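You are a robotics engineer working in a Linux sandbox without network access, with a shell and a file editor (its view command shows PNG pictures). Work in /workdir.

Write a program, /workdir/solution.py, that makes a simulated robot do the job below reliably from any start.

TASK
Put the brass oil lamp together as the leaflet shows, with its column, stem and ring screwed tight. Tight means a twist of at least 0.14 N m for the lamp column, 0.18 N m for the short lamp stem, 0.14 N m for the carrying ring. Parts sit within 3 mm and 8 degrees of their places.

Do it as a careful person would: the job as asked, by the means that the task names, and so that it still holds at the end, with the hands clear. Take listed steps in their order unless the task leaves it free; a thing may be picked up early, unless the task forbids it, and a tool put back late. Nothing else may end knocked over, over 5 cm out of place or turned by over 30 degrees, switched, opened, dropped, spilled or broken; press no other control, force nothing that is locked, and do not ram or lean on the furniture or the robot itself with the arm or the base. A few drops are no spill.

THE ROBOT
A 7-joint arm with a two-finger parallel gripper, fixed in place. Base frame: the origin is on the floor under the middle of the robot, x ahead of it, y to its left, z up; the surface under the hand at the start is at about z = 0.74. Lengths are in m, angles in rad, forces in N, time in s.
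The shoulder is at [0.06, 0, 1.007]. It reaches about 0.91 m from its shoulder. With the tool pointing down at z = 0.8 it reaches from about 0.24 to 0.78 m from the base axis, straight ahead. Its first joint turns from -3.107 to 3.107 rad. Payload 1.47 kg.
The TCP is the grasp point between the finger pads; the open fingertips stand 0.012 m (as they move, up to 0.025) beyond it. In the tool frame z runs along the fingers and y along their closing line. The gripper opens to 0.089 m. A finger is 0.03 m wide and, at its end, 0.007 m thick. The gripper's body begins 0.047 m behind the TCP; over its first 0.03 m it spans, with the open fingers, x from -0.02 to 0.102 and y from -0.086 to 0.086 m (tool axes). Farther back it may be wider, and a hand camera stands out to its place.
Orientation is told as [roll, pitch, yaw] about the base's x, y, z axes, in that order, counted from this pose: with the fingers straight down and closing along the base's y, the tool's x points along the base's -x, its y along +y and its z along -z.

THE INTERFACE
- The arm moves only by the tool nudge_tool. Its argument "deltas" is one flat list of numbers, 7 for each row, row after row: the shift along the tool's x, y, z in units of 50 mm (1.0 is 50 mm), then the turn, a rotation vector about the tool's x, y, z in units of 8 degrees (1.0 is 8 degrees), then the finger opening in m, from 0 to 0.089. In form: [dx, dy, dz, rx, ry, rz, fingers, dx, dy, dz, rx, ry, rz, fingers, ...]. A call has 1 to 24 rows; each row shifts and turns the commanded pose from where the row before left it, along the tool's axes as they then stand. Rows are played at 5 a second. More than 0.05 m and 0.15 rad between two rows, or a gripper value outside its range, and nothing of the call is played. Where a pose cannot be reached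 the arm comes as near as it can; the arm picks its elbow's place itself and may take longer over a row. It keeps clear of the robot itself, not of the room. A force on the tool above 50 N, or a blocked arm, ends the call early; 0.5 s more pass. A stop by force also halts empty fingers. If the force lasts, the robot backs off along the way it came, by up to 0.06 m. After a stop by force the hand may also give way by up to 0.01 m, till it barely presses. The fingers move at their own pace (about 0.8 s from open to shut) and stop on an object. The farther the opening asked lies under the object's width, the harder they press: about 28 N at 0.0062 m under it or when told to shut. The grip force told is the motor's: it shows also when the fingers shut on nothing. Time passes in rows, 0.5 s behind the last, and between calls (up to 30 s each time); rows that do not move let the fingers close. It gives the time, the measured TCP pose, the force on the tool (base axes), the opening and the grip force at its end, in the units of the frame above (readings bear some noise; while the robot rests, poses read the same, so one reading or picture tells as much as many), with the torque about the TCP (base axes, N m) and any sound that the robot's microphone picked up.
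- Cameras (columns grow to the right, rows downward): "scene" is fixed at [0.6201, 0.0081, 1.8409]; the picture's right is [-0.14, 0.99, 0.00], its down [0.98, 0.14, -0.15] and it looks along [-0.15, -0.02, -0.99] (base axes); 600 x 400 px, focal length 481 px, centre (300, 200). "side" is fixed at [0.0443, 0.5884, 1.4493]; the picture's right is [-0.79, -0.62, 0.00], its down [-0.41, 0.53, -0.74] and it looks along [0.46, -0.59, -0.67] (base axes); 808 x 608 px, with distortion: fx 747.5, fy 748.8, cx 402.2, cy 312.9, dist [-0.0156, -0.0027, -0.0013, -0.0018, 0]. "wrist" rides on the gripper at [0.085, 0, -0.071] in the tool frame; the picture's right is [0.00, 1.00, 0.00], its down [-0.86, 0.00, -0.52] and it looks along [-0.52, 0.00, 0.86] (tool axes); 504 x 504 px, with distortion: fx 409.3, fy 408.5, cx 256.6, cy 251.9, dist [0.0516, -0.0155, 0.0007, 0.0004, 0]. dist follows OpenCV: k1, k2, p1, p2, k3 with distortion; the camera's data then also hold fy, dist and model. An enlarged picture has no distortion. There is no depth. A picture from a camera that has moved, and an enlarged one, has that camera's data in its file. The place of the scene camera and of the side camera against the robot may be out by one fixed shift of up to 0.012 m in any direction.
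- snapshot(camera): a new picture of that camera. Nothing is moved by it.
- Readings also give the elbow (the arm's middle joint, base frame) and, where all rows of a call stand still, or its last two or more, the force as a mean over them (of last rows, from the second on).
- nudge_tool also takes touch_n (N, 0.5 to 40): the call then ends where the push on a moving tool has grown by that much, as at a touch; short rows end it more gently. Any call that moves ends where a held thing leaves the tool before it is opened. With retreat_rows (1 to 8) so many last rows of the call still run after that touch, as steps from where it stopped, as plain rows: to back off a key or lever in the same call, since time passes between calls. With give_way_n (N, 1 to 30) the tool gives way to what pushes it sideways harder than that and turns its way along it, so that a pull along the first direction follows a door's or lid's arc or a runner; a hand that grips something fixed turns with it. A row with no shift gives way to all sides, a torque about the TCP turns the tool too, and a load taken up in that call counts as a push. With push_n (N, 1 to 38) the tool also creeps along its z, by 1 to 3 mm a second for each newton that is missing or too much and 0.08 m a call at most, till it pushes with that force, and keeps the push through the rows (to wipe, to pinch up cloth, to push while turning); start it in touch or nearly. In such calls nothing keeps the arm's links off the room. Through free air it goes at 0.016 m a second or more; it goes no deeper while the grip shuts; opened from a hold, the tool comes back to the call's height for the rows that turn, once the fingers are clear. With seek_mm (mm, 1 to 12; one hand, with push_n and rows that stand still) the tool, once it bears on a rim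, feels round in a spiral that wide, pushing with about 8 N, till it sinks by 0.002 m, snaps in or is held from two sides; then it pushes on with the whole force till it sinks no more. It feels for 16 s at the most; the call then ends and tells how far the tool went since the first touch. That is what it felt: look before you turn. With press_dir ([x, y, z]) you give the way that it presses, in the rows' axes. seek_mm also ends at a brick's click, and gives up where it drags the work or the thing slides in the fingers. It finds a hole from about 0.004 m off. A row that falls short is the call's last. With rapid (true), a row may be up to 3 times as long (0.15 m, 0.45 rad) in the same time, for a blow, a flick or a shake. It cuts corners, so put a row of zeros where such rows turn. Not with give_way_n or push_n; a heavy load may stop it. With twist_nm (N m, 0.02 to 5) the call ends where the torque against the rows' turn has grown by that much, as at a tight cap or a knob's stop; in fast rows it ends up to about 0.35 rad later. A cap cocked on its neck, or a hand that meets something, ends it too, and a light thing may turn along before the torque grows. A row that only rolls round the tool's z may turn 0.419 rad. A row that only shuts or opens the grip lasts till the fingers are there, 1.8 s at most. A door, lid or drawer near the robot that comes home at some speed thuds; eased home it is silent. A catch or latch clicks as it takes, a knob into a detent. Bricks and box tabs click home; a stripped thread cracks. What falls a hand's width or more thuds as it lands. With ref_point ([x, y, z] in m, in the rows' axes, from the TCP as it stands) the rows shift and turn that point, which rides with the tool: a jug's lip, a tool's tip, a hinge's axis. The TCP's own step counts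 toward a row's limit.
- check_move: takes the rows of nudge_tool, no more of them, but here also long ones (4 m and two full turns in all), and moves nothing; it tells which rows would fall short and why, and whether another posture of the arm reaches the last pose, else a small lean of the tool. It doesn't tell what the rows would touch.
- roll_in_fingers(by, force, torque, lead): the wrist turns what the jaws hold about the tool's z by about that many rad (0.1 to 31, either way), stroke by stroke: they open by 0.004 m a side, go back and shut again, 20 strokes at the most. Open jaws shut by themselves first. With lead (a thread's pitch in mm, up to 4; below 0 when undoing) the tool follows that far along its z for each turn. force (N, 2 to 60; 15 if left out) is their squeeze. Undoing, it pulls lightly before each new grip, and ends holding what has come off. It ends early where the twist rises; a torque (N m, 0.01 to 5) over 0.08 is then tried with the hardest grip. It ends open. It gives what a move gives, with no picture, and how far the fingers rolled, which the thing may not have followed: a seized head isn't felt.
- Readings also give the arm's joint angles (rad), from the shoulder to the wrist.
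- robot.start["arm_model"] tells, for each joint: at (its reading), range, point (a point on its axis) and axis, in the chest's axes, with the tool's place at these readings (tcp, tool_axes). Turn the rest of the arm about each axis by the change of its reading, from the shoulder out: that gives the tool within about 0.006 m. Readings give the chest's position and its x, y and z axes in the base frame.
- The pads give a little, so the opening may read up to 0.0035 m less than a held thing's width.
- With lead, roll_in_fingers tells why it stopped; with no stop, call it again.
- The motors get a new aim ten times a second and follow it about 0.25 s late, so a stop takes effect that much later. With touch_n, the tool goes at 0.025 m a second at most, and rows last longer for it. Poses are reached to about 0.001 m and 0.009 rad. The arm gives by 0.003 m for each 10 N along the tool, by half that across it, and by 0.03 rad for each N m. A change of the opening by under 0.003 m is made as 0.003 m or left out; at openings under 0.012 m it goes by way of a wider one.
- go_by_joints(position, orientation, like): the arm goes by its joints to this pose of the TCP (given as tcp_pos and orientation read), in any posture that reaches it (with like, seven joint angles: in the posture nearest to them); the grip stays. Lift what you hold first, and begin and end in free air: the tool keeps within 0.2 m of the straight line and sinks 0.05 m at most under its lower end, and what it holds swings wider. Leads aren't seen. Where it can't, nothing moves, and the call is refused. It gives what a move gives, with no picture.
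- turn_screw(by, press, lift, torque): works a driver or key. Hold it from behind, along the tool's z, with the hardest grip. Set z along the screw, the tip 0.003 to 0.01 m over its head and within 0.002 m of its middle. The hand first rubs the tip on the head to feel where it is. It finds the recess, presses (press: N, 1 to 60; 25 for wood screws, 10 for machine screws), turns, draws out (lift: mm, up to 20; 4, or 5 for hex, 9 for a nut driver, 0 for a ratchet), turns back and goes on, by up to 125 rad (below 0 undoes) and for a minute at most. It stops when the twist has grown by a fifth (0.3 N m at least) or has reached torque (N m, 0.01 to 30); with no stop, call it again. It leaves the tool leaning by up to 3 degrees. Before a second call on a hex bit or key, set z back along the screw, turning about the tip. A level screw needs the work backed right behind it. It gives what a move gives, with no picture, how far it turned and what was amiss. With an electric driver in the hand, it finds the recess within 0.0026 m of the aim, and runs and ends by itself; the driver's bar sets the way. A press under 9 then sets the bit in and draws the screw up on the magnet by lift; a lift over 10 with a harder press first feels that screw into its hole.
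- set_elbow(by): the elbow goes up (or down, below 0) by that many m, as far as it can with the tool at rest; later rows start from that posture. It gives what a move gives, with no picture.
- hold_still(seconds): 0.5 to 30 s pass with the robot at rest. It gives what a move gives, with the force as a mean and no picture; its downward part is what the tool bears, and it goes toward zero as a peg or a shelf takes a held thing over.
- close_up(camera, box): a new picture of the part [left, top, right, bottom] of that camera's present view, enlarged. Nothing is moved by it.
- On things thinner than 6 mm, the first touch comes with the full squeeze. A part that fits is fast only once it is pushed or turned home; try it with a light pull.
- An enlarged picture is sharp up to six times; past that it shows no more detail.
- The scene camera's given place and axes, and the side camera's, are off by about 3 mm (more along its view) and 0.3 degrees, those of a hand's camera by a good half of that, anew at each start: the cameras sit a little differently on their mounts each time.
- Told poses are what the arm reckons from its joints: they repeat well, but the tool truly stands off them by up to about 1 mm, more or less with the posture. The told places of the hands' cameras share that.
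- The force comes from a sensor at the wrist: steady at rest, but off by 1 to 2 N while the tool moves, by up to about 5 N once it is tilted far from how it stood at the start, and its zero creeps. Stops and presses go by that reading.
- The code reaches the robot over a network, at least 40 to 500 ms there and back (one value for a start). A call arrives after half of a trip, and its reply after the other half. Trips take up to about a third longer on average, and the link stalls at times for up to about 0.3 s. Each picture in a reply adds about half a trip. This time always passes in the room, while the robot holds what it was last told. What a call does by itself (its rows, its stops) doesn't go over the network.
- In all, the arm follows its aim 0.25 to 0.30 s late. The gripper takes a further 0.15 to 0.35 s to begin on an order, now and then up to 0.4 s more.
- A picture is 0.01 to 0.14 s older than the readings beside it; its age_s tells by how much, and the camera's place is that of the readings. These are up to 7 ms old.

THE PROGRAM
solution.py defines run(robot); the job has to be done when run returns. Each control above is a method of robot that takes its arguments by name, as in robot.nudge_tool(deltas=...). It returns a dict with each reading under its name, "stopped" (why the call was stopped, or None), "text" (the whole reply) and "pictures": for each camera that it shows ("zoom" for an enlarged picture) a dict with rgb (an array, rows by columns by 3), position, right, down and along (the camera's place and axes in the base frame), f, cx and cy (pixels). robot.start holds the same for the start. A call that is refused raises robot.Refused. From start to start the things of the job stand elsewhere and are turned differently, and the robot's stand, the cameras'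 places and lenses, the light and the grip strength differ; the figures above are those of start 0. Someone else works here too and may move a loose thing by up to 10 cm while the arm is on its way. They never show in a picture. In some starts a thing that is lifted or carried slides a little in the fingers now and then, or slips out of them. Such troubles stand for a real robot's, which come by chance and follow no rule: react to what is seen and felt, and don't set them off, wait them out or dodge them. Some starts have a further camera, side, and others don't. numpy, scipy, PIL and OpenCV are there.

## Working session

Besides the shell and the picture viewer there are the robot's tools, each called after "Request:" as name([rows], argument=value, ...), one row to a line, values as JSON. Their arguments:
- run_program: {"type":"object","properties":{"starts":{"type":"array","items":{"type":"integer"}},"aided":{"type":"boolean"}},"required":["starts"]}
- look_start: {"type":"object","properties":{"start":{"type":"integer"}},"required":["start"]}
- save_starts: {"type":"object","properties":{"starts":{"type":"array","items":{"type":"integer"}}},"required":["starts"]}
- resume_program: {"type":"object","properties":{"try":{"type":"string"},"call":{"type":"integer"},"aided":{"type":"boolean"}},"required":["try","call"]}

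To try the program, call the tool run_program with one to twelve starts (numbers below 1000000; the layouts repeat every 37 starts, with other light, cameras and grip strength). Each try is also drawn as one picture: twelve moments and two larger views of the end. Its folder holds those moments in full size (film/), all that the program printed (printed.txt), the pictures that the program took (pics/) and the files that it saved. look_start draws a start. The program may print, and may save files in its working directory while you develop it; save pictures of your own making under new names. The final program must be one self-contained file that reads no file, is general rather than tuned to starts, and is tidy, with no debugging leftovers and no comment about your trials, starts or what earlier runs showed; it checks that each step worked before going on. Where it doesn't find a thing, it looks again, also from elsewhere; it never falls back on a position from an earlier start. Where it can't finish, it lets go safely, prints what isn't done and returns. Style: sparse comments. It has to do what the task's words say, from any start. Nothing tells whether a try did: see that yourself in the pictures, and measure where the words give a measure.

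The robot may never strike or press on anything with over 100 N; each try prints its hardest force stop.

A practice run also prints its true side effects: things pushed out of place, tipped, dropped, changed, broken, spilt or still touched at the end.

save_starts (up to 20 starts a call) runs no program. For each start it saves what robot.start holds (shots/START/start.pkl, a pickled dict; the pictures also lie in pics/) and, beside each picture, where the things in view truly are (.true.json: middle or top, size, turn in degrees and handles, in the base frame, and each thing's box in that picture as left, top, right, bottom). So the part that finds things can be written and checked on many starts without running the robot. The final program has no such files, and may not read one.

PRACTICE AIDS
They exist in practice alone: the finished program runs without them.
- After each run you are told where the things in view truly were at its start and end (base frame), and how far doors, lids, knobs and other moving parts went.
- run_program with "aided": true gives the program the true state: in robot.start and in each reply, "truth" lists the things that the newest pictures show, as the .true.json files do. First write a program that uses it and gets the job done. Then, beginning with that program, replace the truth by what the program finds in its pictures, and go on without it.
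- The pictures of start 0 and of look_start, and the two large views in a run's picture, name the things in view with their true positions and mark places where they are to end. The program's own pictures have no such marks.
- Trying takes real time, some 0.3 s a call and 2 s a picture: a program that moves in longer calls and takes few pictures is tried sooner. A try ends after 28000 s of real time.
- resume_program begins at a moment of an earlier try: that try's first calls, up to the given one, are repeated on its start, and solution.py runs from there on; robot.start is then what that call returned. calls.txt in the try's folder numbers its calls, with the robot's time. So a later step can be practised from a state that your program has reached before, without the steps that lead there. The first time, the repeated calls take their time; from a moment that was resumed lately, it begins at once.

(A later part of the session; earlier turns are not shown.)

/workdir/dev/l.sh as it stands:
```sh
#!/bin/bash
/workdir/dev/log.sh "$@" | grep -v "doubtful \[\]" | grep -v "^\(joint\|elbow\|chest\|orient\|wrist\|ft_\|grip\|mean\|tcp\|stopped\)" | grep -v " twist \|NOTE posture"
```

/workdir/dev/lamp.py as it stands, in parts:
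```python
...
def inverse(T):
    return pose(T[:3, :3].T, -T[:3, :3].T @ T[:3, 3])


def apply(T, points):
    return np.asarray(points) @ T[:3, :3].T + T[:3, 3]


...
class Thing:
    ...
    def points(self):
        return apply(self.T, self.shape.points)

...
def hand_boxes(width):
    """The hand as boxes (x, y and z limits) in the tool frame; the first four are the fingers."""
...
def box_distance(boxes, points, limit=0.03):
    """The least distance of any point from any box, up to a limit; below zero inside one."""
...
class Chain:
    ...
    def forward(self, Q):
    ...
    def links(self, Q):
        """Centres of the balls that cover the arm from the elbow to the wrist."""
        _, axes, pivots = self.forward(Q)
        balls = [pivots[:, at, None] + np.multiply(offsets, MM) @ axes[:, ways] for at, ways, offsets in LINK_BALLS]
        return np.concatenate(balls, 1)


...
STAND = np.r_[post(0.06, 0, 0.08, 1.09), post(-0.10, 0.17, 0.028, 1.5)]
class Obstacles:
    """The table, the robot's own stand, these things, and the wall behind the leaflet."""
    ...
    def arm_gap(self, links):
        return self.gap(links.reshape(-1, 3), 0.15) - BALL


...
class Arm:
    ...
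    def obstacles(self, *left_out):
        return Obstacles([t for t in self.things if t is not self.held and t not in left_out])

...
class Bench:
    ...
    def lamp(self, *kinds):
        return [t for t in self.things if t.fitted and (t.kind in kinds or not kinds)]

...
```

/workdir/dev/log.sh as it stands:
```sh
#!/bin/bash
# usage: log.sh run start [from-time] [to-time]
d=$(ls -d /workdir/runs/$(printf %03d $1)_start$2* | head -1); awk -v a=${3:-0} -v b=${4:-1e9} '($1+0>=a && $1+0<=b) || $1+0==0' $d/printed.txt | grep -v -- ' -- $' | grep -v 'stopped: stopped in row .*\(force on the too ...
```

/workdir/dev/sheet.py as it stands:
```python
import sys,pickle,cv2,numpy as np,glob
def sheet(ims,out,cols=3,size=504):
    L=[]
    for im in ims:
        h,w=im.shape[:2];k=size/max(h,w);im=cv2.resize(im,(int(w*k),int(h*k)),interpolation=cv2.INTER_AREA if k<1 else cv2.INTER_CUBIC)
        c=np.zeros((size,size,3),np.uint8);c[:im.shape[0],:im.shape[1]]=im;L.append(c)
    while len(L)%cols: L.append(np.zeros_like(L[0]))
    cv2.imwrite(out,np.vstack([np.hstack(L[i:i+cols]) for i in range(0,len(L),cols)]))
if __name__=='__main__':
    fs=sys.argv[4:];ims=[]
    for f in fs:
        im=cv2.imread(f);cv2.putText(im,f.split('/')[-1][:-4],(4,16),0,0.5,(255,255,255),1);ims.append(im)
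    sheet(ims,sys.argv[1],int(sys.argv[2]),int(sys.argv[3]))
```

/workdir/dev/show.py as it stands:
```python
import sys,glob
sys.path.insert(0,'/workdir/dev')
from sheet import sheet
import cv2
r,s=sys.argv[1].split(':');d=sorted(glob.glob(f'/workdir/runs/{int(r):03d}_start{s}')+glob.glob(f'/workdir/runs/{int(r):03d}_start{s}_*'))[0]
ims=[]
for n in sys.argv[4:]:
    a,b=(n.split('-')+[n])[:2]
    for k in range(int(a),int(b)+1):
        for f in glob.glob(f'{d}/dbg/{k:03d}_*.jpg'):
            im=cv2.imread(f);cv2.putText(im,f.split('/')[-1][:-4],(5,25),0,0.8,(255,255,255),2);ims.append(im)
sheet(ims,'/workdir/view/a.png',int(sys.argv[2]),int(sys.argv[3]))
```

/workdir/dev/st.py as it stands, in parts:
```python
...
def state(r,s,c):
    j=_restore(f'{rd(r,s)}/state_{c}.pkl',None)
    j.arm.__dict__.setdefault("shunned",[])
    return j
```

```bash
cd /workdir && dev/l.sh 43 6 130 340 | cut -c1-230; cat dev/dbg.py; cat dev/faults2.py
```

```text
 145.4 c92 NOTE tight column True 0.199 0.2 3 
 152.2 c99 track 0.8635 [-0.283 -0.046 0.] 
 152.2 c99 sits column 0.9254 [0.329 0.334 0.62] [-0.023 -0.082 -0.] #9
 155.3 c102 locate font 0.8889 [0.4 0.183 0.758] 0.01721 #10
 155.3 c102 plan font 0.5101 0 
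 160.3 c105 pick font 0.8205 [0.022 -0.025 -0.09] lean 0.2988 [0. 0.014] 0.08 [0.305 -0.014 0.187 2.538 0.012 0.616 -0.757] #11
 166.1 c108 shut 0.0796 27.8 [-0.3 -0.3 0.2] [0.083 -0.153 0.474] 
 167.9 c110 hold font 0.9438 0.9438 [0.097 -0.124 0.215] [-0.104 0.023 0.015] 0.0796 #12
 167.9 c110 NOTE test drop font [0.511 -0.528 0.679] 0 [0.4 0.183 0.81] 
 172.8 c113 DROP time_s: 172.8
 172.8 c113 SETBACK the font slipped out of the fingers 
 180.4 c124 survey; missing [] #13
 190.6 c129 locate font 0.8793 [0.409 0.173 0.758] 0.01737 #14
 190.6 c129 plan font 1.344 4 
 194.6 c132 pick font 0.8483 [0.059 -0.156 0.042] lean 0.2338 [0.004 0.011] 0.016 [0.251 -0.023 0.202 2.505 0.012 0.661 -2.646] #15
 201.1 c136 SETBACK the hand met something on its way to the font 
 203.0 c139 locate font 0.8794 [0.409 0.173 0.758] 0.009984 #16
 203.0 c139 plan font 1.297 5 
 206.4 c142 pick font 0.8288 [0.021 -0.198 0.233] lean 0.1893 [0. 0.011] 0.016 [0.271 -0.035 0.19 2.519 0.016 0.656 -1.861] #17
 212.9 c146 SETBACK the hand met something on its way to the font 
 214.5 c149 locate font 0.8925 [0.409 0.173 0.758] 0.03175 #18
 214.5 c149 plan font 0.5822 5 
 222.4 c152 pick font 0.8876 [-0.008 -0.112 -0.498] lean 0.07012 [0. 0.014] 0.08 [0.243 -0.003 0.218 2.525 0. 0.616 2.346] #19
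 227.9 c155 shut 0.0796 28.1 [-0.6 -0.4 0.3] [0.396 -0.503 0.296] 
 229.7 c157 hold font 0.933 0.933 [0.309 -0.099 -0.] [0.042 -0.025 -0.178] 0.0796 #20
 229.7 c157 NOTE test drop font [0.483 -0.533 0.695] 2 [0.41 0.173 0.809] 
 234.7 c160 DROP time_s: 234.7
 234.7 c160 SETBACK the font slipped out of the fingers 
 244.8 c171 survey; missing [] #21
 254.7 c176 locate font 0.8771 [0.425 0.154 0.758] 0.02527 #22
 254.7 c176 plan font 1.297 7 
 258.7 c179 pick font 0.8984 [0.074 -0.004 -0.045] lean 0.285 [0. 0.011] 0.016 [0.251 -0.012 0.147 2.491 0.007 0.667 -1.389] #23
 265.4 c183 SETBACK the hand met something on its way to the font 
 267.8 c186 locate font 0.8586 [0.425 0.155 0.758] 0.02381 #24
 267.8 c186 plan font 1.278 11 
 272.2 c189 pick font 0.8903 [0.043 -0.107 -0.154] lean 0.1236 [0. 0.011] 0.016 [0.305 -0.01 0.096 2.492 0.003 0.658 -0.339] #25
 278.6 c193 SETBACK the hand met something on its way to the font 
 281.2 c196 locate font 0.8346 [0.425 0.155 0.758] 0.0342 #26
 281.2 c196 plan font 1.056 13 
 286.4 c199 pick font 0.7924 [0.03 -0.073 0.002] lean 20.09 [0. 0.014] 0.08 [0.579 0.229 -0.038 2.21 -0.258 0.991 -0.543] #27
 292.4 c202 shut 0.0796 27.9 [0.2 -0.4 0.1] [0.216 -0.342 -0.204] 
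 294.2 c204 hold font 0.9522 0.9522 [0.142 0.052 0.215] [-0.156 -0.149 -0.143] 0.0796 #28
 297.2 c208 hold font 0.9709 0.9709 [-0.071 -0.018 0.036] [0.03 -0.014 -0.003] 0.0796 #29
 298.9 c211 hold font 0.9732 0.9732 [0.001 -0.007 0.012] [0.015 0.016 -0.021] 0.0796 #30
 298.9 c211 target 0.9284 [0.158 -0.176 0.23] [-0. -0.001 0.] [0.124 -0.115 -0.052 2.276 -0.41 1.049 -1.274] #31
 304.7 c214 sink False 52.89 [0.5 -0.3 -3.5] [0.04 0.07 -0.02] 
 310.0 c215 sink False -0.5135 [-0.2 0.2 2.] [0.03 0.02 -0.02] 
 314.8 c220 track 0.7461 [-0.324 -0.296 -0.] 
 314.8 c220 font turned 0.8899 -0.04048 0 
 314.8 c220 sits font 0.9369 [-0.355 -0.169 -0.351] [0.002 -0.073 0.01] #32
 317.4 c223 locate lid 0.924 [0.419 0.435 0.75] 0.005805 #33
 317.4 c223 plan lid 0.6479 0 
 321.2 c226 pick lid 0.9666 [-0.198 -0.152 -0.668] lean 0.2169 [0. 0.008] 0.024 [0.899 0.48 -0.019 1.827 0.007 0.831 -1.478] #34
 326.6 c229 shut 0.0241 27.7 [-0.4 -1.1 2.6] [-0.1 -0.36 0.154] 
 328.4 c231 hold lid 0.9332 0.9332 [-0.073 -0.081 -0.318] [-0.104 -0.088 -0.] 0.0241 #35
 328.4 c231 NOTE test drop lid [0.526 -0.778 0.344] 1 [0.419 0.435 0.813] 
 332.9 c234 DROP time_s: 332.9
 332.9 c234 SETBACK the lid slipped out of the fingers 
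import os, pickle, time
np.set_printoptions(precision=3, suppress=True, linewidth=200)
_J = {'n': 0, 'job': None}
def _fmt(x):
    if isinstance(x, (float, np.floating)): return '%.4g' % x
    if isinstance(x, (list, tuple)) and x and all(isinstance(v, (float, np.floating)) for v in x): return str(np.array(x))
    return str(x)
def trace(*a, pic=None, things=(), job=None):
    if job is not None:
        _J['job'] = job; return
    j = _J['job']
    if j is None: return
    tag = ''
    if pic is not None:
        _J['n'] += 1; tag = '#%d' % _J['n']
        os.makedirs('dbg', exist_ok=True)
        im = (255 * (pic.rgb[:, :, ::-1] / 255.) ** 0.8).astype(np.uint8)
        im[pic.seen == 0] = im[pic.seen == 0] // 2 + np.array([50, 0, 0], np.uint8)
        for t in things:
            c = edge_clues(pic, t, list(things) + [o for o in j.things if o.kind != t.kind or np.linalg.norm(o.centre - t.centre) > 0.02], 1.5 * MM)
            if c:
                for u, r in zip(pic.project(c[0]), c[2]):
                    cv2.circle(im, (int(u[0] * 8), int(u[1] * 8)), 6, (255, 0, 255) if r else (255, 255, 0), -1, cv2.LINE_AA, 3)
        cv2.imwrite('dbg/%03d_%s.jpg' % (_J['n'], '_'.join(str(x).replace(' ', '') for x in a[:2] if isinstance(x, str))), im)
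        if pic.tool is not None:
            pickle.dump(dict(jpg=cv2.imencode('.png', pic.rgb)[1], C=pic.C, f=pic.f, middle=pic.middle, seen=np.packbits(pic.seen), tool=pic.tool,
                             shown=[(t.kind, t.T) for t in things], all=[(t.kind, t.T, t.fitted) for t in j.things]), open('dbg/%03d.pkl' % _J['n'], 'wb'))
    print('%6.1f c%d' % (j.arm.reply['time_s'], _J.get('calls', 0)), ' '.join(_fmt(x) for x in a), tag, flush=True)
class _Counted:
    def __init__(s, r): s.__dict__['r'] = r
    def __getattr__(s, n):
        v = getattr(s.r, n)
        if n in ('start', 'Refused'): return v
        def call(**k):
            out = v(**k); _J['calls'] = _J.get('calls', 0) + 1; return out
        return call
_step = Job.step
def _saving(self):
    a = self.arm
    robot, a.robot = a.robot, None
    cams, a.cameras = a.cameras, {k: dict(v, rgb=np.zeros(v['rgb'].shape[:2] + (0,), np.uint8)) for k, v in a.cameras.items()}
    shapes = [t.shape for t in self.things]
    for t in self.things: t.shape = None
    enc = lambda o: None if o is None else dict(o.__dict__)
    pickle.dump(dict(things=[enc(t) for t in self.things], arm={k: v for k, v in a.__dict__.items() if k not in ('things', 'chain', 'held')}, chain=enc(a.chain),
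                     held=self.things.index(a.held) if a.held else None, grasp=self.grasp and {k: v for k, v in self.grasp.__dict__.items() if k != 'seat'},
                     vetted=[i for i, t in enumerate(self.things) if t in self.vetted], rest={k: v for k, v in self.__dict__.items() if k not in ('things', 'arm', 'grasp', 'vetted')}, calls=_J.get('calls', 0), n=_J['n']), open('state_%d.pkl' % _J.get('calls', 0), 'wb'))
    for t, s in zip(self.things, shapes): t.shape = s
    a.robot, a.cameras = robot, cams
    trace('--')
    return _step(self)
Job.step = _saving
def _restore(path, robot):
    S = pickle.load(open(path, 'rb'))
    def make(c, d):
        o = c.__new__(c); o.__dict__.update(d); return o
    job = make(Job, S['rest']); job.things = [make(Thing, dict(d, shape=SHAPES[d['kind']])) for d in S['things']]
    job.vetted = [job.things[i] for i in S.get('vetted', [])]
    job.grasp = S['grasp'] and make(Grasp, S['grasp'])
    job.arm = make(Arm, dict(S['arm'], things=job.things, chain=make(Chain, S['chain']), robot=robot, held=None if S['held'] is None else job.things[S['held']]))
    _J['calls'], _J['n'] = S['calls'], S['n']
    return job
_run = run
def run(robot):
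    robot = _Counted(robot)
    if robot.start['time_s'] < 0.5: return _run(robot)
    job = _restore(open('/workdir/dev/resume.txt').read().strip(), robot)
    trace(job=job)
    job.__dict__.setdefault('inspected', False); job.arm.__dict__.setdefault('shunned', [])
    if os.path.exists('/workdir/dev/hook.py'): exec(open("/workdir/dev/hook.py").read(), globals(), dict(job=job))
    _t0 = job.arm.reply['time_s']
    print(job.work())
# practice only: lets parts fall early on their way at random, to exercise the recovery
def _faults2(p, seed):
    rng, travel, pick, fresh, count = np.random.default_rng(seed), Arm.travel, Job.pick, [], {}
    def picked(self, *a):
        pick(self, *a); fresh[:] = [1]
    def faulty(arm, q, T=None):
        first = bool(fresh); fresh.clear()
        if first and arm.held and arm.held.kind != 'foot' and arm.held_width > 0.004 and count.get(arm.held.kind, 0) < 2 and rng.random() < p:
            count[arm.held.kind] = count.get(arm.held.kind, 0) + 1
            path = arm.chain.forward(np.linspace(arm.q, arm.route(q)[0], 30))[0][:, :3, 3]
            far = np.linalg.norm(path - path[0], axis=1)
            way = unit(path[min(np.argmax(np.r_[far, 1] > 0.1), 29)] - path[0]); way[2] = max(way[2], 0)
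            k = int(rng.integers(0, 3))
            trace('NOTE test drop', arm.held.kind, way, k, arm.T[:3, 3])
            row = list(way * 0.012 @ arm.T[:3, :3] / 0.05) + [0, 0, 0]
            wide = min(0.089, arm.width + 0.012)
            arm.robot.nudge_tool(deltas=(row + [0]) * k + (row + [wide]) * 4)
            arm.note(arm.robot.nudge_tool(deltas=(list(0.02 * Z @ arm.T[:3, :3] / 0.05) + [0, 0, 0, wide]) * 2))
            arm.fingers(0)
        return travel(arm, q, T)
    Arm.travel, Job.pick = faulty, picked
_run2 = run
def run(robot):
    if robot.start['time_s'] < 0.5:
        globals()['PATIENCE'] = 400
        _faults2(0.4, int(abs(robot.start['tcp_pos'][1]) * 1e4))
    return _run2(robot)
```

```bash
cd /workdir && grep -h -A3 "pick font.* 0.016 " runs/*/printed.txt | cut -c1-220 | head -60; ls runs/043_start6; sed -n 130,137p runs/043_start6/calls.txt | cut -c1-400
```

```text
 239.1 c132 pick font 0.8276 [ 0.043 -0.072 -0.295] lean 0.1746 [0.    0.014] 0.08 [ 1.155  0.316  0.016  2.098 -0.005  0.724  1.456] #23
 245.6 c135 shut 0.0796 27.9 [ 0.3 -0.6  0. ] [-0.131 -0.336  0.718] 
 247.6 c137 hold font 0.942 0.942 [ 0.041  0.01  -0.147] [-0.144 -0.052  0.198] 0.0796 #24
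 247.6 c137 -- 
--
 170.0 c103 pick font 0.8106 [-0.1    0.002 -0.071] lean 0.2497 [0.    0.014] 0.08 [-0.031 -0.056  0.112  2.59   0.016  0.607 -1.499] #12
 175.8 c106 shut 0.0797 26.8 [0.4 0.5 0.5] [ 0.147 -0.408  0.492] 
 177.7 c108 hold font 0.9292 0.9292 [ 0.153 -0.186 -0.199] [-0.168 -0.004 -0.16 ] 0.0797 #13
 177.7 c108 -- 
--
 194.6 c132 pick font 0.8483 [ 0.059 -0.156  0.042] lean 0.2338 [0.004 0.011] 0.016 [ 0.251 -0.023  0.202  2.505  0.012  0.661 -2.646] #15
 198.2 c134 stopped: stopped in row 10: the force on the tool changed by as much as was asked; the commanded po [-0.8  0.   1.3] [0.07 0.   0.02] 
 201.1 c136 SETBACK the hand met something on its way to the font 
 201.1 c136 -- 
--
 206.4 c142 pick font 0.8288 [ 0.021 -0.198  0.233] lean 0.1893 [0.    0.011] 0.016 [ 0.271 -0.035  0.19   2.519  0.016  0.656 -1.861] #17
 210.1 c144 stopped: stopped in row 10: the force on the tool changed by as much as was asked; the commanded po [ 0.  -0.2  0.4] [ 0.03 -0.01  0.  ] 
 212.9 c146 SETBACK the hand met something on its way to the font 
 212.9 c146 -- 
--
 258.7 c179 pick font 0.8984 [ 0.074 -0.004 -0.045] lean 0.285 [0.    0.011] 0.016 [ 0.251 -0.012  0.147  2.491  0.007  0.667 -1.389] #23
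 262.5 c181 stopped: stopped in row 10: the force on the tool changed by as much as was asked; the commanded po [0.3 0.  0.5] [0.01 0.04 0.01] 
 265.4 c183 SETBACK the hand met something on its way to the font 
 265.4 c183 -- 
--
 272.2 c189 pick font 0.8903 [ 0.043 -0.107 -0.154] lean 0.1236 [0.    0.011] 0.016 [ 0.305 -0.01   0.096  2.492  0.003  0.658 -0.339] #25
 275.8 c191 stopped: stopped in row 10: the force on the tool changed by as much as was asked; the commanded po [ 0.2 -0.1  0.3] [0.01 0.03 0.  ] 
 278.6 c193 SETBACK the hand met something on its way to the font 
 278.6 c193 -- 
calls.txt
dbg
film
film.png
pics
printed.txt
solution.py
state_0.pkl
state_110.pkl
state_113.pkl
state_136.pkl
state_146.pkl
state_157.pkl
state_160.pkl
state_183.pkl
state_193.pkl
state_204.pkl
state_217.pkl
state_220.pkl
state_231.pkl
state_234.pkl
state_258.pkl
state_270.pkl
state_273.pkl
state_284.pkl
state_287.pkl
state_311.pkl
state_324.pkl
state_34.pkl
state_366.pkl
state_369.pkl
state_380.pkl
state_383.pkl
state_407.pkl
state_420.pkl
state_45.pkl
state_475.pkl
state_478.pkl
state_490.pkl
state_493.pkl
state_505.pkl
state_508.pkl
state_511.pkl
state_534.pkl
state_548.pkl
state_553.pkl
state_564.pkl
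state_578.pkl
state_582.pkl
state_593.pkl
state_600.pkl
state_61.pkl
state_612.pkl
state_625.pkl
state_629.pkl
state_640.pkl
state_652.pkl
state_657.pkl
state_670.pkl
state_673.pkl
state_685.pkl
state_688.pkl
state_715.pkl
state_730.pkl
state_735.pkl
state_743.pkl
state_752.pkl
state_758.pkl
state_764.pkl
state_776.pkl
state_790.pkl
state_793.pkl
state_95.pkl
state_99.pkl
130 192.9 s nudge_tool
131 194.6 s go_by_joints
132 194.7 s close_up
133 195.6 s nudge_tool
134 198.2 s nudge_tool
135 199.2 s nudge_tool
136 201.1 s nudge_tool
137 203.0 s go_by_joints
```

```bash
cd /workdir && python3 dev/show.py 43:6 3 500 15 17 19
```

```text
(no output)
```

View /workdir/view/a.png

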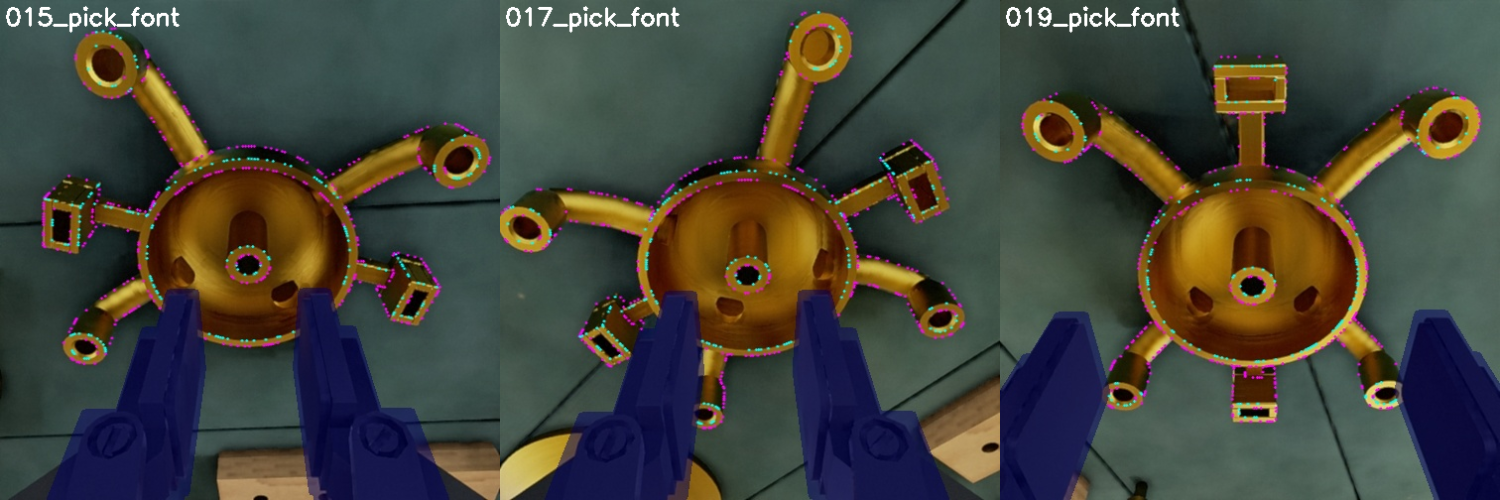

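```bash
cd /workdir && dev/l.sh 43 6 990 1110 | cut -c1-230; echo; dev/l.sh 43 10 | grep -n "track\|lens\|sits ring\|tight\|SETBACK\|test drop" | cut -c1-200
```

```text
 994.7 c727 sink False 3.811 [-0.6 0.1 0.2] [-0.14 0. -0.08] 
 996.6 c728 sink True -0.3427 [-0.6 0.3 1.2] [-0.12 -0.01 -0.1] 
1004.5 c735 track 0.8695 [0.384 -0.022 0.] 
1004.5 c735 font turned 0.844 -0.02672 0 
1004.5 c735 sits shade 0.9918 [-1.021 -0.498 -0.358] [-0.207 0.025 0.161] #120
1007.6 c738 locate shade 0.996 [0.506 -0.283 0.757] 93.09 #121
1007.6 c738 plan shade inf 0 
1007.6 c738 plan shade inf 0 
1012.2 c740 NOTE drag shade [0.506 -0.283 0.758] [-0.036 -0.114 0.] 0.1146 
1019.4 c742 dragged [-0.2 0.3 0.2] [0.47 -0.398 0.766] 
1020.8 c743 SETBACK the shade cannot be taken where it lies 
1024.3 c746 doubtful [('shade', 0.05, array([0.47 , -0.398, 0.757])), ('shade', 0.95, array([0.493, -0.336, 0.75]))] #122
1026.0 c749 locate shade 0.9911 [0.492 -0.335 0.75] 81.42 #123
1026.0 c749 plan shade 3.569 13 
1031.1 c752 pick shade 0.2118 [-0.511 -0.025 -7.498] lean 31.46 [0.011 0.005] 0.056 [-0.44 1.042 -0.08 0.892 -0.22 1.677 -0.482] #124
1031.1 c752 SETBACK the shade is not where it was 
1034.4 c755 locate shade 0.9917 [0.493 -0.335 0.75] 81.33 #125
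1034.4 c755 plan shade 3.589 13 
1042.6 c758 pick shade 0.7247 [-0.044 -0.257 -7.503] lean 11.49 [-0.011 0.005] 0.056 [-0.51 0.611 -0.08 1.599 -0.101 1.084 2.595] #126
1042.6 c758 SETBACK the shade is not where it was 
1044.2 c761 locate shade 0.988 [0.492 -0.336 0.75] 81.04 #127
1044.2 c761 plan shade 3.055 13 
1050.1 c764 pick shade 0.3059 [-0.525 -0.17 -7.815] lean 11.13 [0.011 0.005] 0.056 [-0.562 0.604 -0.019 1.609 -0.136 1.077 -0.518] #128
1050.1 c764 SETBACK the shade is not where it was 
1053.0 c767 locate shade 0.9956 [0.493 -0.335 0.75] 80.97 #129
1053.0 c767 plan shade 3.651 13 
1061.8 c771 pick shade 0.9127 [-0.109 -0.092 -0.648] lean 31.04 [-0.011 0.008] 0.056 [-0.34 1.04 -0.297 0.929 -0.049 1.644 2.587] #130
1067.7 c774 shut 0.0551 27.6 [-0.1 -0.4 0.6] [0.907 0.153 -0.824] 
1069.5 c776 hold shade 0.9959 0.9959 [-0.678 0.197 2.073] [-0.323 -0.092 -0.222] 0.0551 #131
1076.8 c781 hold shade 0.9062 0.9062 [-0.199 -0.08 0.096] [-0.004 -0.034 -0.639] 0.0551 #132
1078.4 c784 hold shade 0.892 0.892 [0.048 -0.019 0.046] [-0.254 0.229 -0.294] 0.0551 #133
1078.4 c784 target 0.8315 [-0.653 -0.866 -0.429] [-0.051 -0.098 0.095] [0.349 0.284 0.119 1.833 -0.67 1.663 -0.709] #134
1084.4 c787 sink False 4.831 [-0.1 -2.7 0.4] [-0.12 0.08 -0.05] 
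1086.1 c788 sink True 0.5319 [0.4 -1. 0.8] [-0.02 0.09 -0.05] 
1091.1 c793 track 0.8355 [-0.222 -0.008 0.] 
1091.1 c793 font turned 0.8317 -0.01546 0 
1091.1 c793 sits shade 0.9742 [-0.197 -0.391 0.164] [-0.238 0.241 3.143] #135
1093.7 c796 track 0.8353 [-0.113 -0.56 -0.] 
1093.7 c796 font turned 0.8779 -0.04067 0 
1093.7 c796 sits ring 0.9092 [-0.241 0.063 -0.104] [0.083 -0.003 1.199] #136
1093.7 c796 sits wick holder 0.8904 [0.26 0.255 -0.481] [-0.182 -0.463 -0.] #137
1093.7 c796 sits wick holder 0.8513 [0.726 0.911 0.26] [-0.158 -0.604 -0.001] #138
1093.7 c796 sits wick holder 0.9019 [-0.142 -0.004 -1.032] [-0.047 0.297 -0.] #139
1093.7 c796 sits wick holder nan [-0. -0. 0.] [0. -0. 0.] #140
1093.7 c796 sits shade 0.9374 [-0.282 -0.954 -0.513] [-0.18 0.511 -0.745] #141
1093.7 c796 sits shade 0.9102 [0.695 -0.179 -0.485] [-0.015 0.139 2.866] #142
1100.2 c799 track 0.8575 [0.373 -0.358 -0.] 
1100.2 c799 font turned 0.8681 0.09529 0 
1100.2 c799 sits wick holder 0.9519 [0.039 -0.243 0.334] [0.038 -0.112 0.001] #143
1100.2 c799 NOTE inspect [] 

3: 46.8 c34 lens 0.9787 [0.974 0.983 0.991 0.969 0.982 0.966] [-1.703 1.114 1.35] [-0.002 -0.032 0.011] [0.398 -0.038 0.74] [0.004 -0.01 -0.] [0. 0.889 0.53] 
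11: 68.5 c48 NOTE test drop column [0.25 -0.105 0.962] 2 [0.518 -0.216 0.812] 
13: 73.2 c51 SETBACK the column slipped out of the fingers 
24: 183.0 c117 NOTE tight column True 0.189 0.19 1 
25: 189.4 c124 track 0.8696 [-0.249 -0.089 -0.] 
37: 225.6 c151 track 0.8281 [-0.971 -0.12 0.] 
45: 238.2 c162 NOTE test drop lid [0.481 -0.668 0.568] 2 [0.366 0.327 0.813] 
47: 242.8 c165 SETBACK the lid slipped out of the fingers 
60: 294.8 c206 track 0.7992 [-0.631 -0.067 -0.] 
72: 388.0 c263 NOTE tight stem True 0.253 0.27 6 
73: 393.3 c269 track 0.8201 [-0.081 -0.194 -0.] 
85: 516.2 c343 NOTE tight ring True 0.199 0.23 6 
86: 521.6 c349 track 0.8993 [-0.659 0.06 0.] 
88: 521.6 c349 sits ring 0.9445 [-0.354 0.187 0.652] [0.19 -0.016 0.9] #46
94: 534.9 c360 NOTE test drop wick holder [-0.99 -0.137 0.] 2 [0.455 0.276 0.816] 
96: 539.6 c363 SETBACK the wick holder slipped out of the fingers 
102: 554.4 c375 NOTE test drop wick holder [-0.492 0.506 0.708] 0 [0.588 -0.094 0.817] 
104: 558.6 c378 SETBACK the wick holder slipped out of the fingers 
106: 562.0 c381 SETBACK the wick holder cannot be made out 
117: 610.0 c419 track 0.7417 [2.692 8.784 0.] 
129: 643.3 c447 track 0.831 [0.96 0.142 -0.] 
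149: 696.8 c490 track 0.8423 [0.497 0.295 -0.] 
163: 732.9 c519 track 0.8809 [0.43 -0.619 0.] 
171: 748.6 c532 NOTE test drop shade [0.162 -0.085 0.983] 2 [0.451 -0.226 0.871] 
173: 753.4 c535 SETBACK the shade slipped out of the fingers 
185: 786.9 c564 track 0.9286 [0.369 -0.207 -0.] 
199: 825.5 c594 track 0.8777 [0.848 0.157 0.] 
202: 830.1 c598 track 0.8648 [0.502 -0.787 -0.] 
204: 830.1 c598 sits ring 0.8909 [-0.18 -0.045 -0.212] [0.065 0.005 -9.736] #105
211: 836.9 c601 track 0.877 [0.551 -0.03 -0.] 
```

```bash
cd /workdir && dev/l.sh 43 10 520 650 | cut -c1-230; grep -n "stopped" runs/043_start10/printed.txt | awk '$2>520 && $2<620' | cut -c1-250; python3 dev/show.py 43:6 3 500 121 123 124
```

```text
 521.6 c349 track 0.8993 [-0.659 0.06 0.] 
 521.6 c349 font turned 0.8816 -0.2823 0 
 521.6 c349 sits ring 0.9445 [-0.354 0.187 0.652] [0.19 -0.016 0.9] #46
 524.3 c352 locate wick holder 0.887 [0.454 0.276 0.759] 0.02387 #47
 524.3 c352 plan wick holder 1.423 13 
 528.2 c355 pick wick holder 0.9781 [-0.327 -0.517 -1.723] lean 0.1203 [0. 0.008] 0.015 [0.62 0.239 -0.009 2.175 0.005 0.73 -2.272] #48
 533.1 c358 shut 0.0144 23.6 [0.1 0.3 -0.3] [0.469 -0.954 -0.304] 
 534.9 c360 hold wick holder 0.9565 0.9565 [-0.655 -0.193 -0.843] [-0.288 0.184 0.002] 0.0144 #49
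 534.9 c360 NOTE test drop wick holder [-0.99 -0.137 0.] 2 [0.455 0.276 0.816] 
 539.6 c363 DROP time_s: 539.6
 539.6 c363 SETBACK the wick holder slipped out of the fingers 
 543.5 c367 locate wick holder 0.8619 [0.588 -0.095 0.758] 0.02741 #51
 543.5 c367 plan wick holder 1.364 13 
 547.5 c370 pick wick holder 0.9233 [-0.749 0.154 -0.323] lean 0.2343 [0. 0.008] 0.015 [-0.182 0.398 0.005 1.943 -0.003 0.805 -1.484] #52
 552.6 c373 shut 0.0148 22.6 [0.1 0.2 0.1] [0.064 0.336 -0.159] 
 554.4 c375 hold wick holder 0.9746 0.9746 [-0.922 -0.182 -0.341] [-0.053 -0.26 0.001] 0.0148 #53
 554.4 c375 NOTE test drop wick holder [-0.492 0.506 0.708] 0 [0.588 -0.094 0.817] 
 558.6 c378 DROP time_s: 558.6
 558.6 c378 SETBACK the wick holder slipped out of the fingers 
 562.0 c381 doubtful [('wick holder', 0.79, array([0.591, -0.064, 0.748]))] #54
 562.0 c381 SETBACK the wick holder cannot be made out 
 570.1 c392 survey; missing [] #55
 577.4 c395 locate wick holder 0.9133 [0.396 0.242 0.748] 89.69 #56
 577.4 c395 plan wick holder 3.015 13 
 583.9 c398 pick wick holder 0.8788 [-0.285 0.243 0.428] lean 0.2976 [0.008 0.007] 0.015 [0.59 0.051 0.026 2.466 -0.003 0.632 -0.354] #57
 588.8 c401 shut 0.0148 23.3 [-0.1 0.4 -0.1] [0.29 0.897 -0.797] 
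 590.6 c403 hold wick holder 0.9525 0.9525 [-0.393 -0.182 0.314] [0.003 0.231 0.204] 0.0148 #58
 596.1 c408 hold wick holder 0.9483 0.9483 [-0.18 -0.015 0.237] [-0.001 -0.1 0.077] 0.0148 #59
 597.7 c411 hold wick holder 0.9451 0.9451 [-0.121 -0.011 0.162] [-0.002 0.005 -0.01] 0.0148 #60
 597.7 c411 target 0.9707 [-0.201 -0.205 -0.174] [-0.135 0.06 0.146] [0.333 0.822 -0.04 1.532 -0.25 2.339 -0.206] #61
 603.6 c414 sink False 0.2673 [0.5 1. 2.8] [-0.07 0.08 0.07] 
 610.0 c419 track 0.7417 [2.692 8.784 0.] 
 610.0 c419 font turned 0.809 -12.61 -10 
 610.0 c419 sits wick holder 0.9758 [-0.068 -1.116 -0.124] [-0.005 -0.139 -0.001] #62
 613.2 c422 locate wick holder 0.9777 [0.59 -0.064 0.748] 89.48 #63
 613.2 c422 plan wick holder 2.846 13 
 618.1 c425 pick wick holder 0.9678 [0.097 -0.09 -0.047] lean 0.5632 [-0.008 0.007] 0.015 [-0.079 0.414 -0.03 1.957 0.026 0.764 -1.187] #64
 623.4 c428 shut 0.0148 23 [0.1 0.3 -0.1] [0.009 0.138 -0.738] 
 625.2 c430 hold wick holder 0.9768 0.9768 [-0.375 -0.16 -0.043] [0. 0.152 0.104] 0.0148 #65
 631.2 c436 hold wick holder 0.9684 0.9684 [-0.209 -0.01 0.166] [0.001 0.01 0.037] 0.0148 #66
 632.8 c439 hold wick holder 0.9627 0.9627 [-0.13 -0.018 0.095] [0.001 -0.157 0.078] 0.0148 #67
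 632.8 c439 target 0.9472 [0.029 0.411 0.086] [0.081 -0.109 0.146] [-0.543 0.853 0.072 1.503 0.792 2.142 -2.569] #68
 638.6 c442 sink False -0.7729 [0.6 0.1 0.5] [0.1 0.06 0.15] 
 643.3 c447 track 0.831 [0.96 0.142 -0.] 
 643.3 c447 font turned 0.8486 0.2315 0 
 643.3 c447 sits wick holder 0.9877 [-0.298 0.02 0.08] [0.028 0.031 0.] #69
 645.8 c450 locate wick holder 0.8953 [0.649 -0.049 0.759] 0.02284 #70
 645.8 c450 plan wick holder 1.465 13 
 648.9 c453 pick wick holder 0.9104 [0.028 0.113 -3.131] lean 0.3483 [0. 0.008] 0.015 [-0.066 0.552 -0.023 1.696 0.021 0.89 -1.932] #71
```

View /workdir/view/a.png

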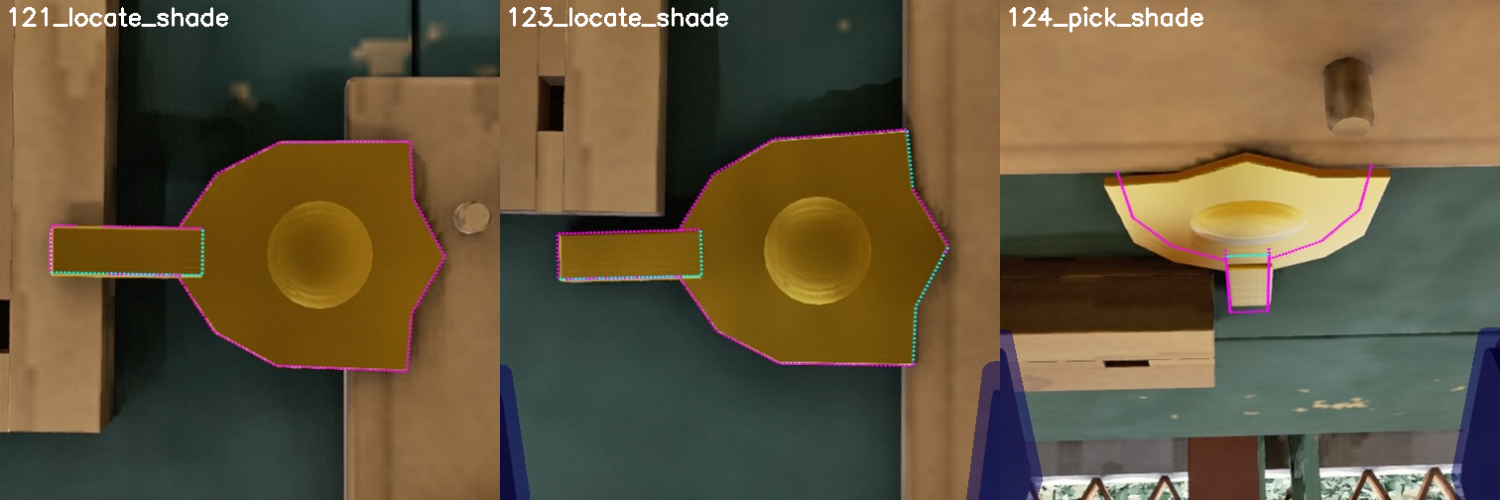

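```bash
cd /workdir && awk '$1>589 && $1<614' runs/043_start10/printed.txt | cut -c1-250; sed -n 403,421p runs/043_start10/calls.txt; ls runs/043_start10 | grep state_4; cat dev/st.py; python3 dev/show.py 43:10 3 500 59 61 62
```

```text
 590.6 c403 hold wick holder 0.9525 0.9525 [-0.393 -0.182  0.314] [0.003 0.231 0.204] 0.0148 #58
 590.6 c403 -- 
 596.1 c408 hold wick holder 0.9483 0.9483 [-0.18  -0.015  0.237] [-0.001 -0.1    0.077] 0.0148 #59
 597.7 c411 hold wick holder 0.9451 0.9451 [-0.121 -0.011  0.162] [-0.002  0.005 -0.01 ] 0.0148 #60
 597.7 c411 target 0.9707 [-0.201 -0.205 -0.174] [-0.135  0.06   0.146] [ 0.333  0.822 -0.04   1.532 -0.25   2.339 -0.206] #61
 603.6 c414 sink False 0.2673 [0.5 1.  2.8] [-0.07  0.08  0.07] 
 607.0 c416 -- 
 610.0 c419 track 0.7417 [2.692 8.784 0.   ] 
 610.0 c419 font turned 0.809 -12.61 -10 
 610.0 c419 sits wick holder 0.9758 [-0.068 -1.116 -0.124] [-0.005 -0.139 -0.001] #62
 610.0 c419 -- 
 613.2 c422 locate wick holder 0.9777 [ 0.59  -0.064  0.748] 89.48 #63
 613.2 c422 plan wick holder 2.846 13 
403 590.6 s close_up
404 592.2 s go_by_joints
405 595.0 s go_by_joints
406 596.1 s go_by_joints
407 596.1 s close_up
408 596.2 s close_up
409 597.7 s nudge_tool
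410 597.8 s close_up
411 597.8 s close_up
412 599.4 s nudge_tool
413 600.4 s nudge_tool
414 603.6 s nudge_tool
415 605.2 s nudge_tool
416 607.0 s nudge_tool
417 610.0 s go_by_joints
418 610.1 s close_up
419 610.2 s close_up
420 613.2 s go_by_joints
421 613.2 s close_up
state_403.pkl
state_416.pkl
state_419.pkl
state_430.pkl
state_444.pkl
state_447.pkl
state_458.pkl
state_463.pkl
state_474.pkl
state_48.pkl
state_487.pkl
state_490.pkl
"""load a saved job state offline"""
import sys,glob,pickle
sys.path.insert(0,'/workdir/dev')
src=open('/workdir/dev/lamp.py').read()
exec(src)
import types
dbg=open('/workdir/dev/dbg.py').read()
_J={}
exec(dbg[dbg.index('def _restore'):dbg.index('_run = run')])
np.set_printoptions(precision=3, suppress=True, linewidth=200)
def rd(r,s): return sorted(glob.glob(f'/workdir/runs/{int(r):03d}_start{s}')+glob.glob(f'/workdir/runs/{int(r):03d}_start{s}_*'))[0]
def state(r,s,c):
    j=_restore(f'{rd(r,s)}/state_{c}.pkl',None)
    j.arm.__dict__.setdefault("shunned",[])
    return j
```

View /workdir/view/a.png

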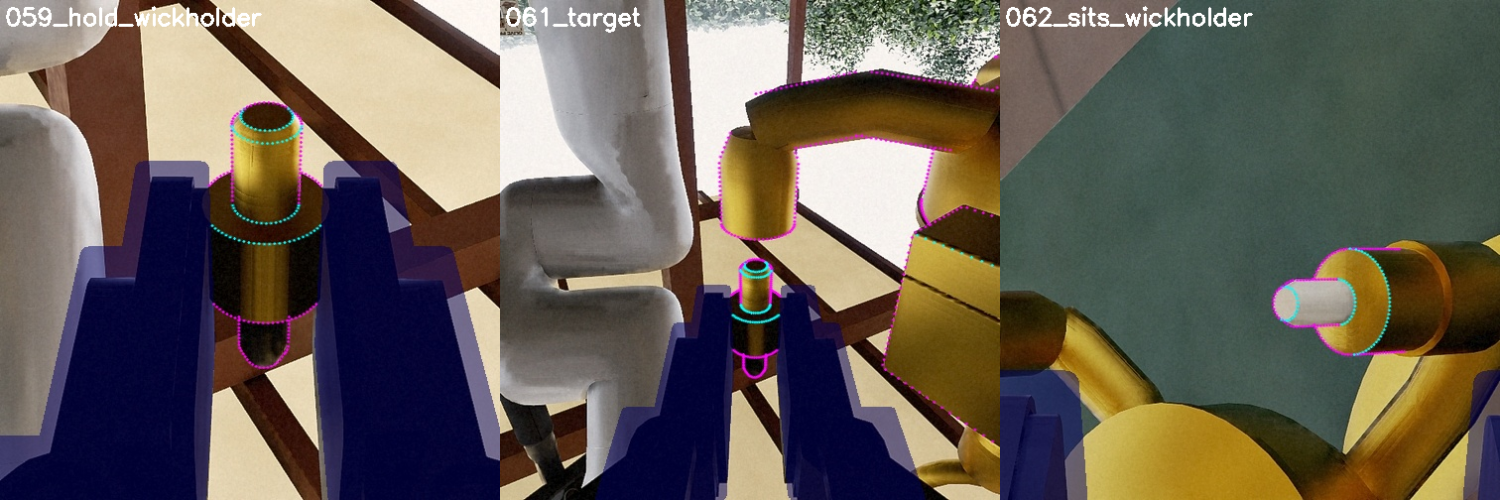

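```bash
cd /workdir/dev && cat > t8.py <<'E'
from st import *
a=state(43,10,416); b=state(43,10,419)
q0,q1=a.arm.q,b.arm.q
print(q0,q1,a.arm.width)
print(a.arm.T, b.arm.T)
ob=a.arm.obstacles()
lampob=Obstacles(a.lamp())
Q=np.linspace(q0,q1,40)
boxes=hand_boxes(a.arm.width)
for q,T,l in zip(Q,a.arm.chain.forward(Q)[0],a.arm.chain.links(Q)):
    gs=[box_distance(boxes[i:i+1],apply(inverse(T),lampob.points[len(STAND):]),0.2) for i in range(len(boxes))]
    print(T[:3,3], round(min(gs)*1000), int(np.argmin(gs)), round(lampob.arm_gap(l)*1000))
print([(t.kind,t.T[:3,3]) for t in a.lamp()])
E
python3 t8.py
```

```text
[ 0.349  1.052 -0.04   1.19  -0.251  2.454 -0.23 ] [ 0.264  0.525  0.031  1.403 -0.059  2.133 -2.1  ] 0.0296
[[-0.004  0.468 -0.883  0.415]
 [-0.001 -0.883 -0.468  0.06 ]
 [-1.    -0.001  0.004  0.881]
 [ 0.     0.     0.     1.   ]] [[-0.56   0.352 -0.75   0.438]
 [ 0.743  0.614 -0.267  0.098]
 [ 0.366 -0.706 -0.606  0.977]
 [ 0.     0.     0.     1.   ]]
[0.415 0.06  0.882] -1 0 64
[0.416 0.061 0.884] -1 0 63
[0.417 0.062 0.886] 0 0 63
[0.417 0.062 0.888] 1 0 62
[0.418 0.063 0.89 ] 3 0 61
[0.419 0.064 0.892] 5 0 60
[0.419 0.065 0.894] 8 0 60
[0.42  0.065 0.896] 10 0 59
[0.421 0.066 0.899] 12 0 58
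[0.421 0.067 0.901] 15 0 57
[0.422 0.068 0.903] 17 0 56
[0.423 0.069 0.905] 20 0 55
[0.423 0.07  0.908] 23 0 53
[0.424 0.071 0.91 ] 25 0 52
[0.425 0.072 0.912] 28 0 51
[0.425 0.072 0.914] 31 0 50
[0.426 0.073 0.917] 33 0 49
[0.427 0.074 0.919] 36 0 48
[0.427 0.075 0.922] 38 0 47
[0.428 0.076 0.924] 40 0 46
[0.428 0.077 0.926] 43 0 45
[0.429 0.078 0.929] 45 0 45
[0.43  0.079 0.931] 47 0 44
[0.43  0.08  0.934] 49 0 43
[0.431 0.081 0.936] 51 0 42
[0.431 0.083 0.939] 53 0 41
[0.432 0.084 0.942] 56 0 41
[0.432 0.085 0.944] 58 0 40
[0.433 0.086 0.947] 61 0 39
[0.433 0.087 0.949] 64 0 39
[0.434 0.088 0.952] 67 0 38
[0.434 0.089 0.955] 70 0 38
[0.435 0.09  0.958] 73 0 37
[0.435 0.091 0.96 ] 77 0 37
[0.436 0.092 0.963] 80 0 37
[0.436 0.094 0.966] 83 0 36
[0.437 0.095 0.969] 87 0 36
[0.437 0.096 0.972] 91 0 36
[0.438 0.097 0.974] 94 1 36
[0.438 0.098 0.977] 95 1 36
[('foot', array([ 0.398, -0.038,  0.74 ])), ('font', array([ 0.398, -0.038,  0.832])), ('column', array([ 0.398, -0.038,  0.772])), ('lid', array([ 0.398, -0.038,  0.866])), ('stem', array([ 0.398, -0.038,  0.886])), ('ring', array([ 0.398, -0.038,  0.936])), ('wick holder', array([0.355, 0.027, 0.856]))]
```

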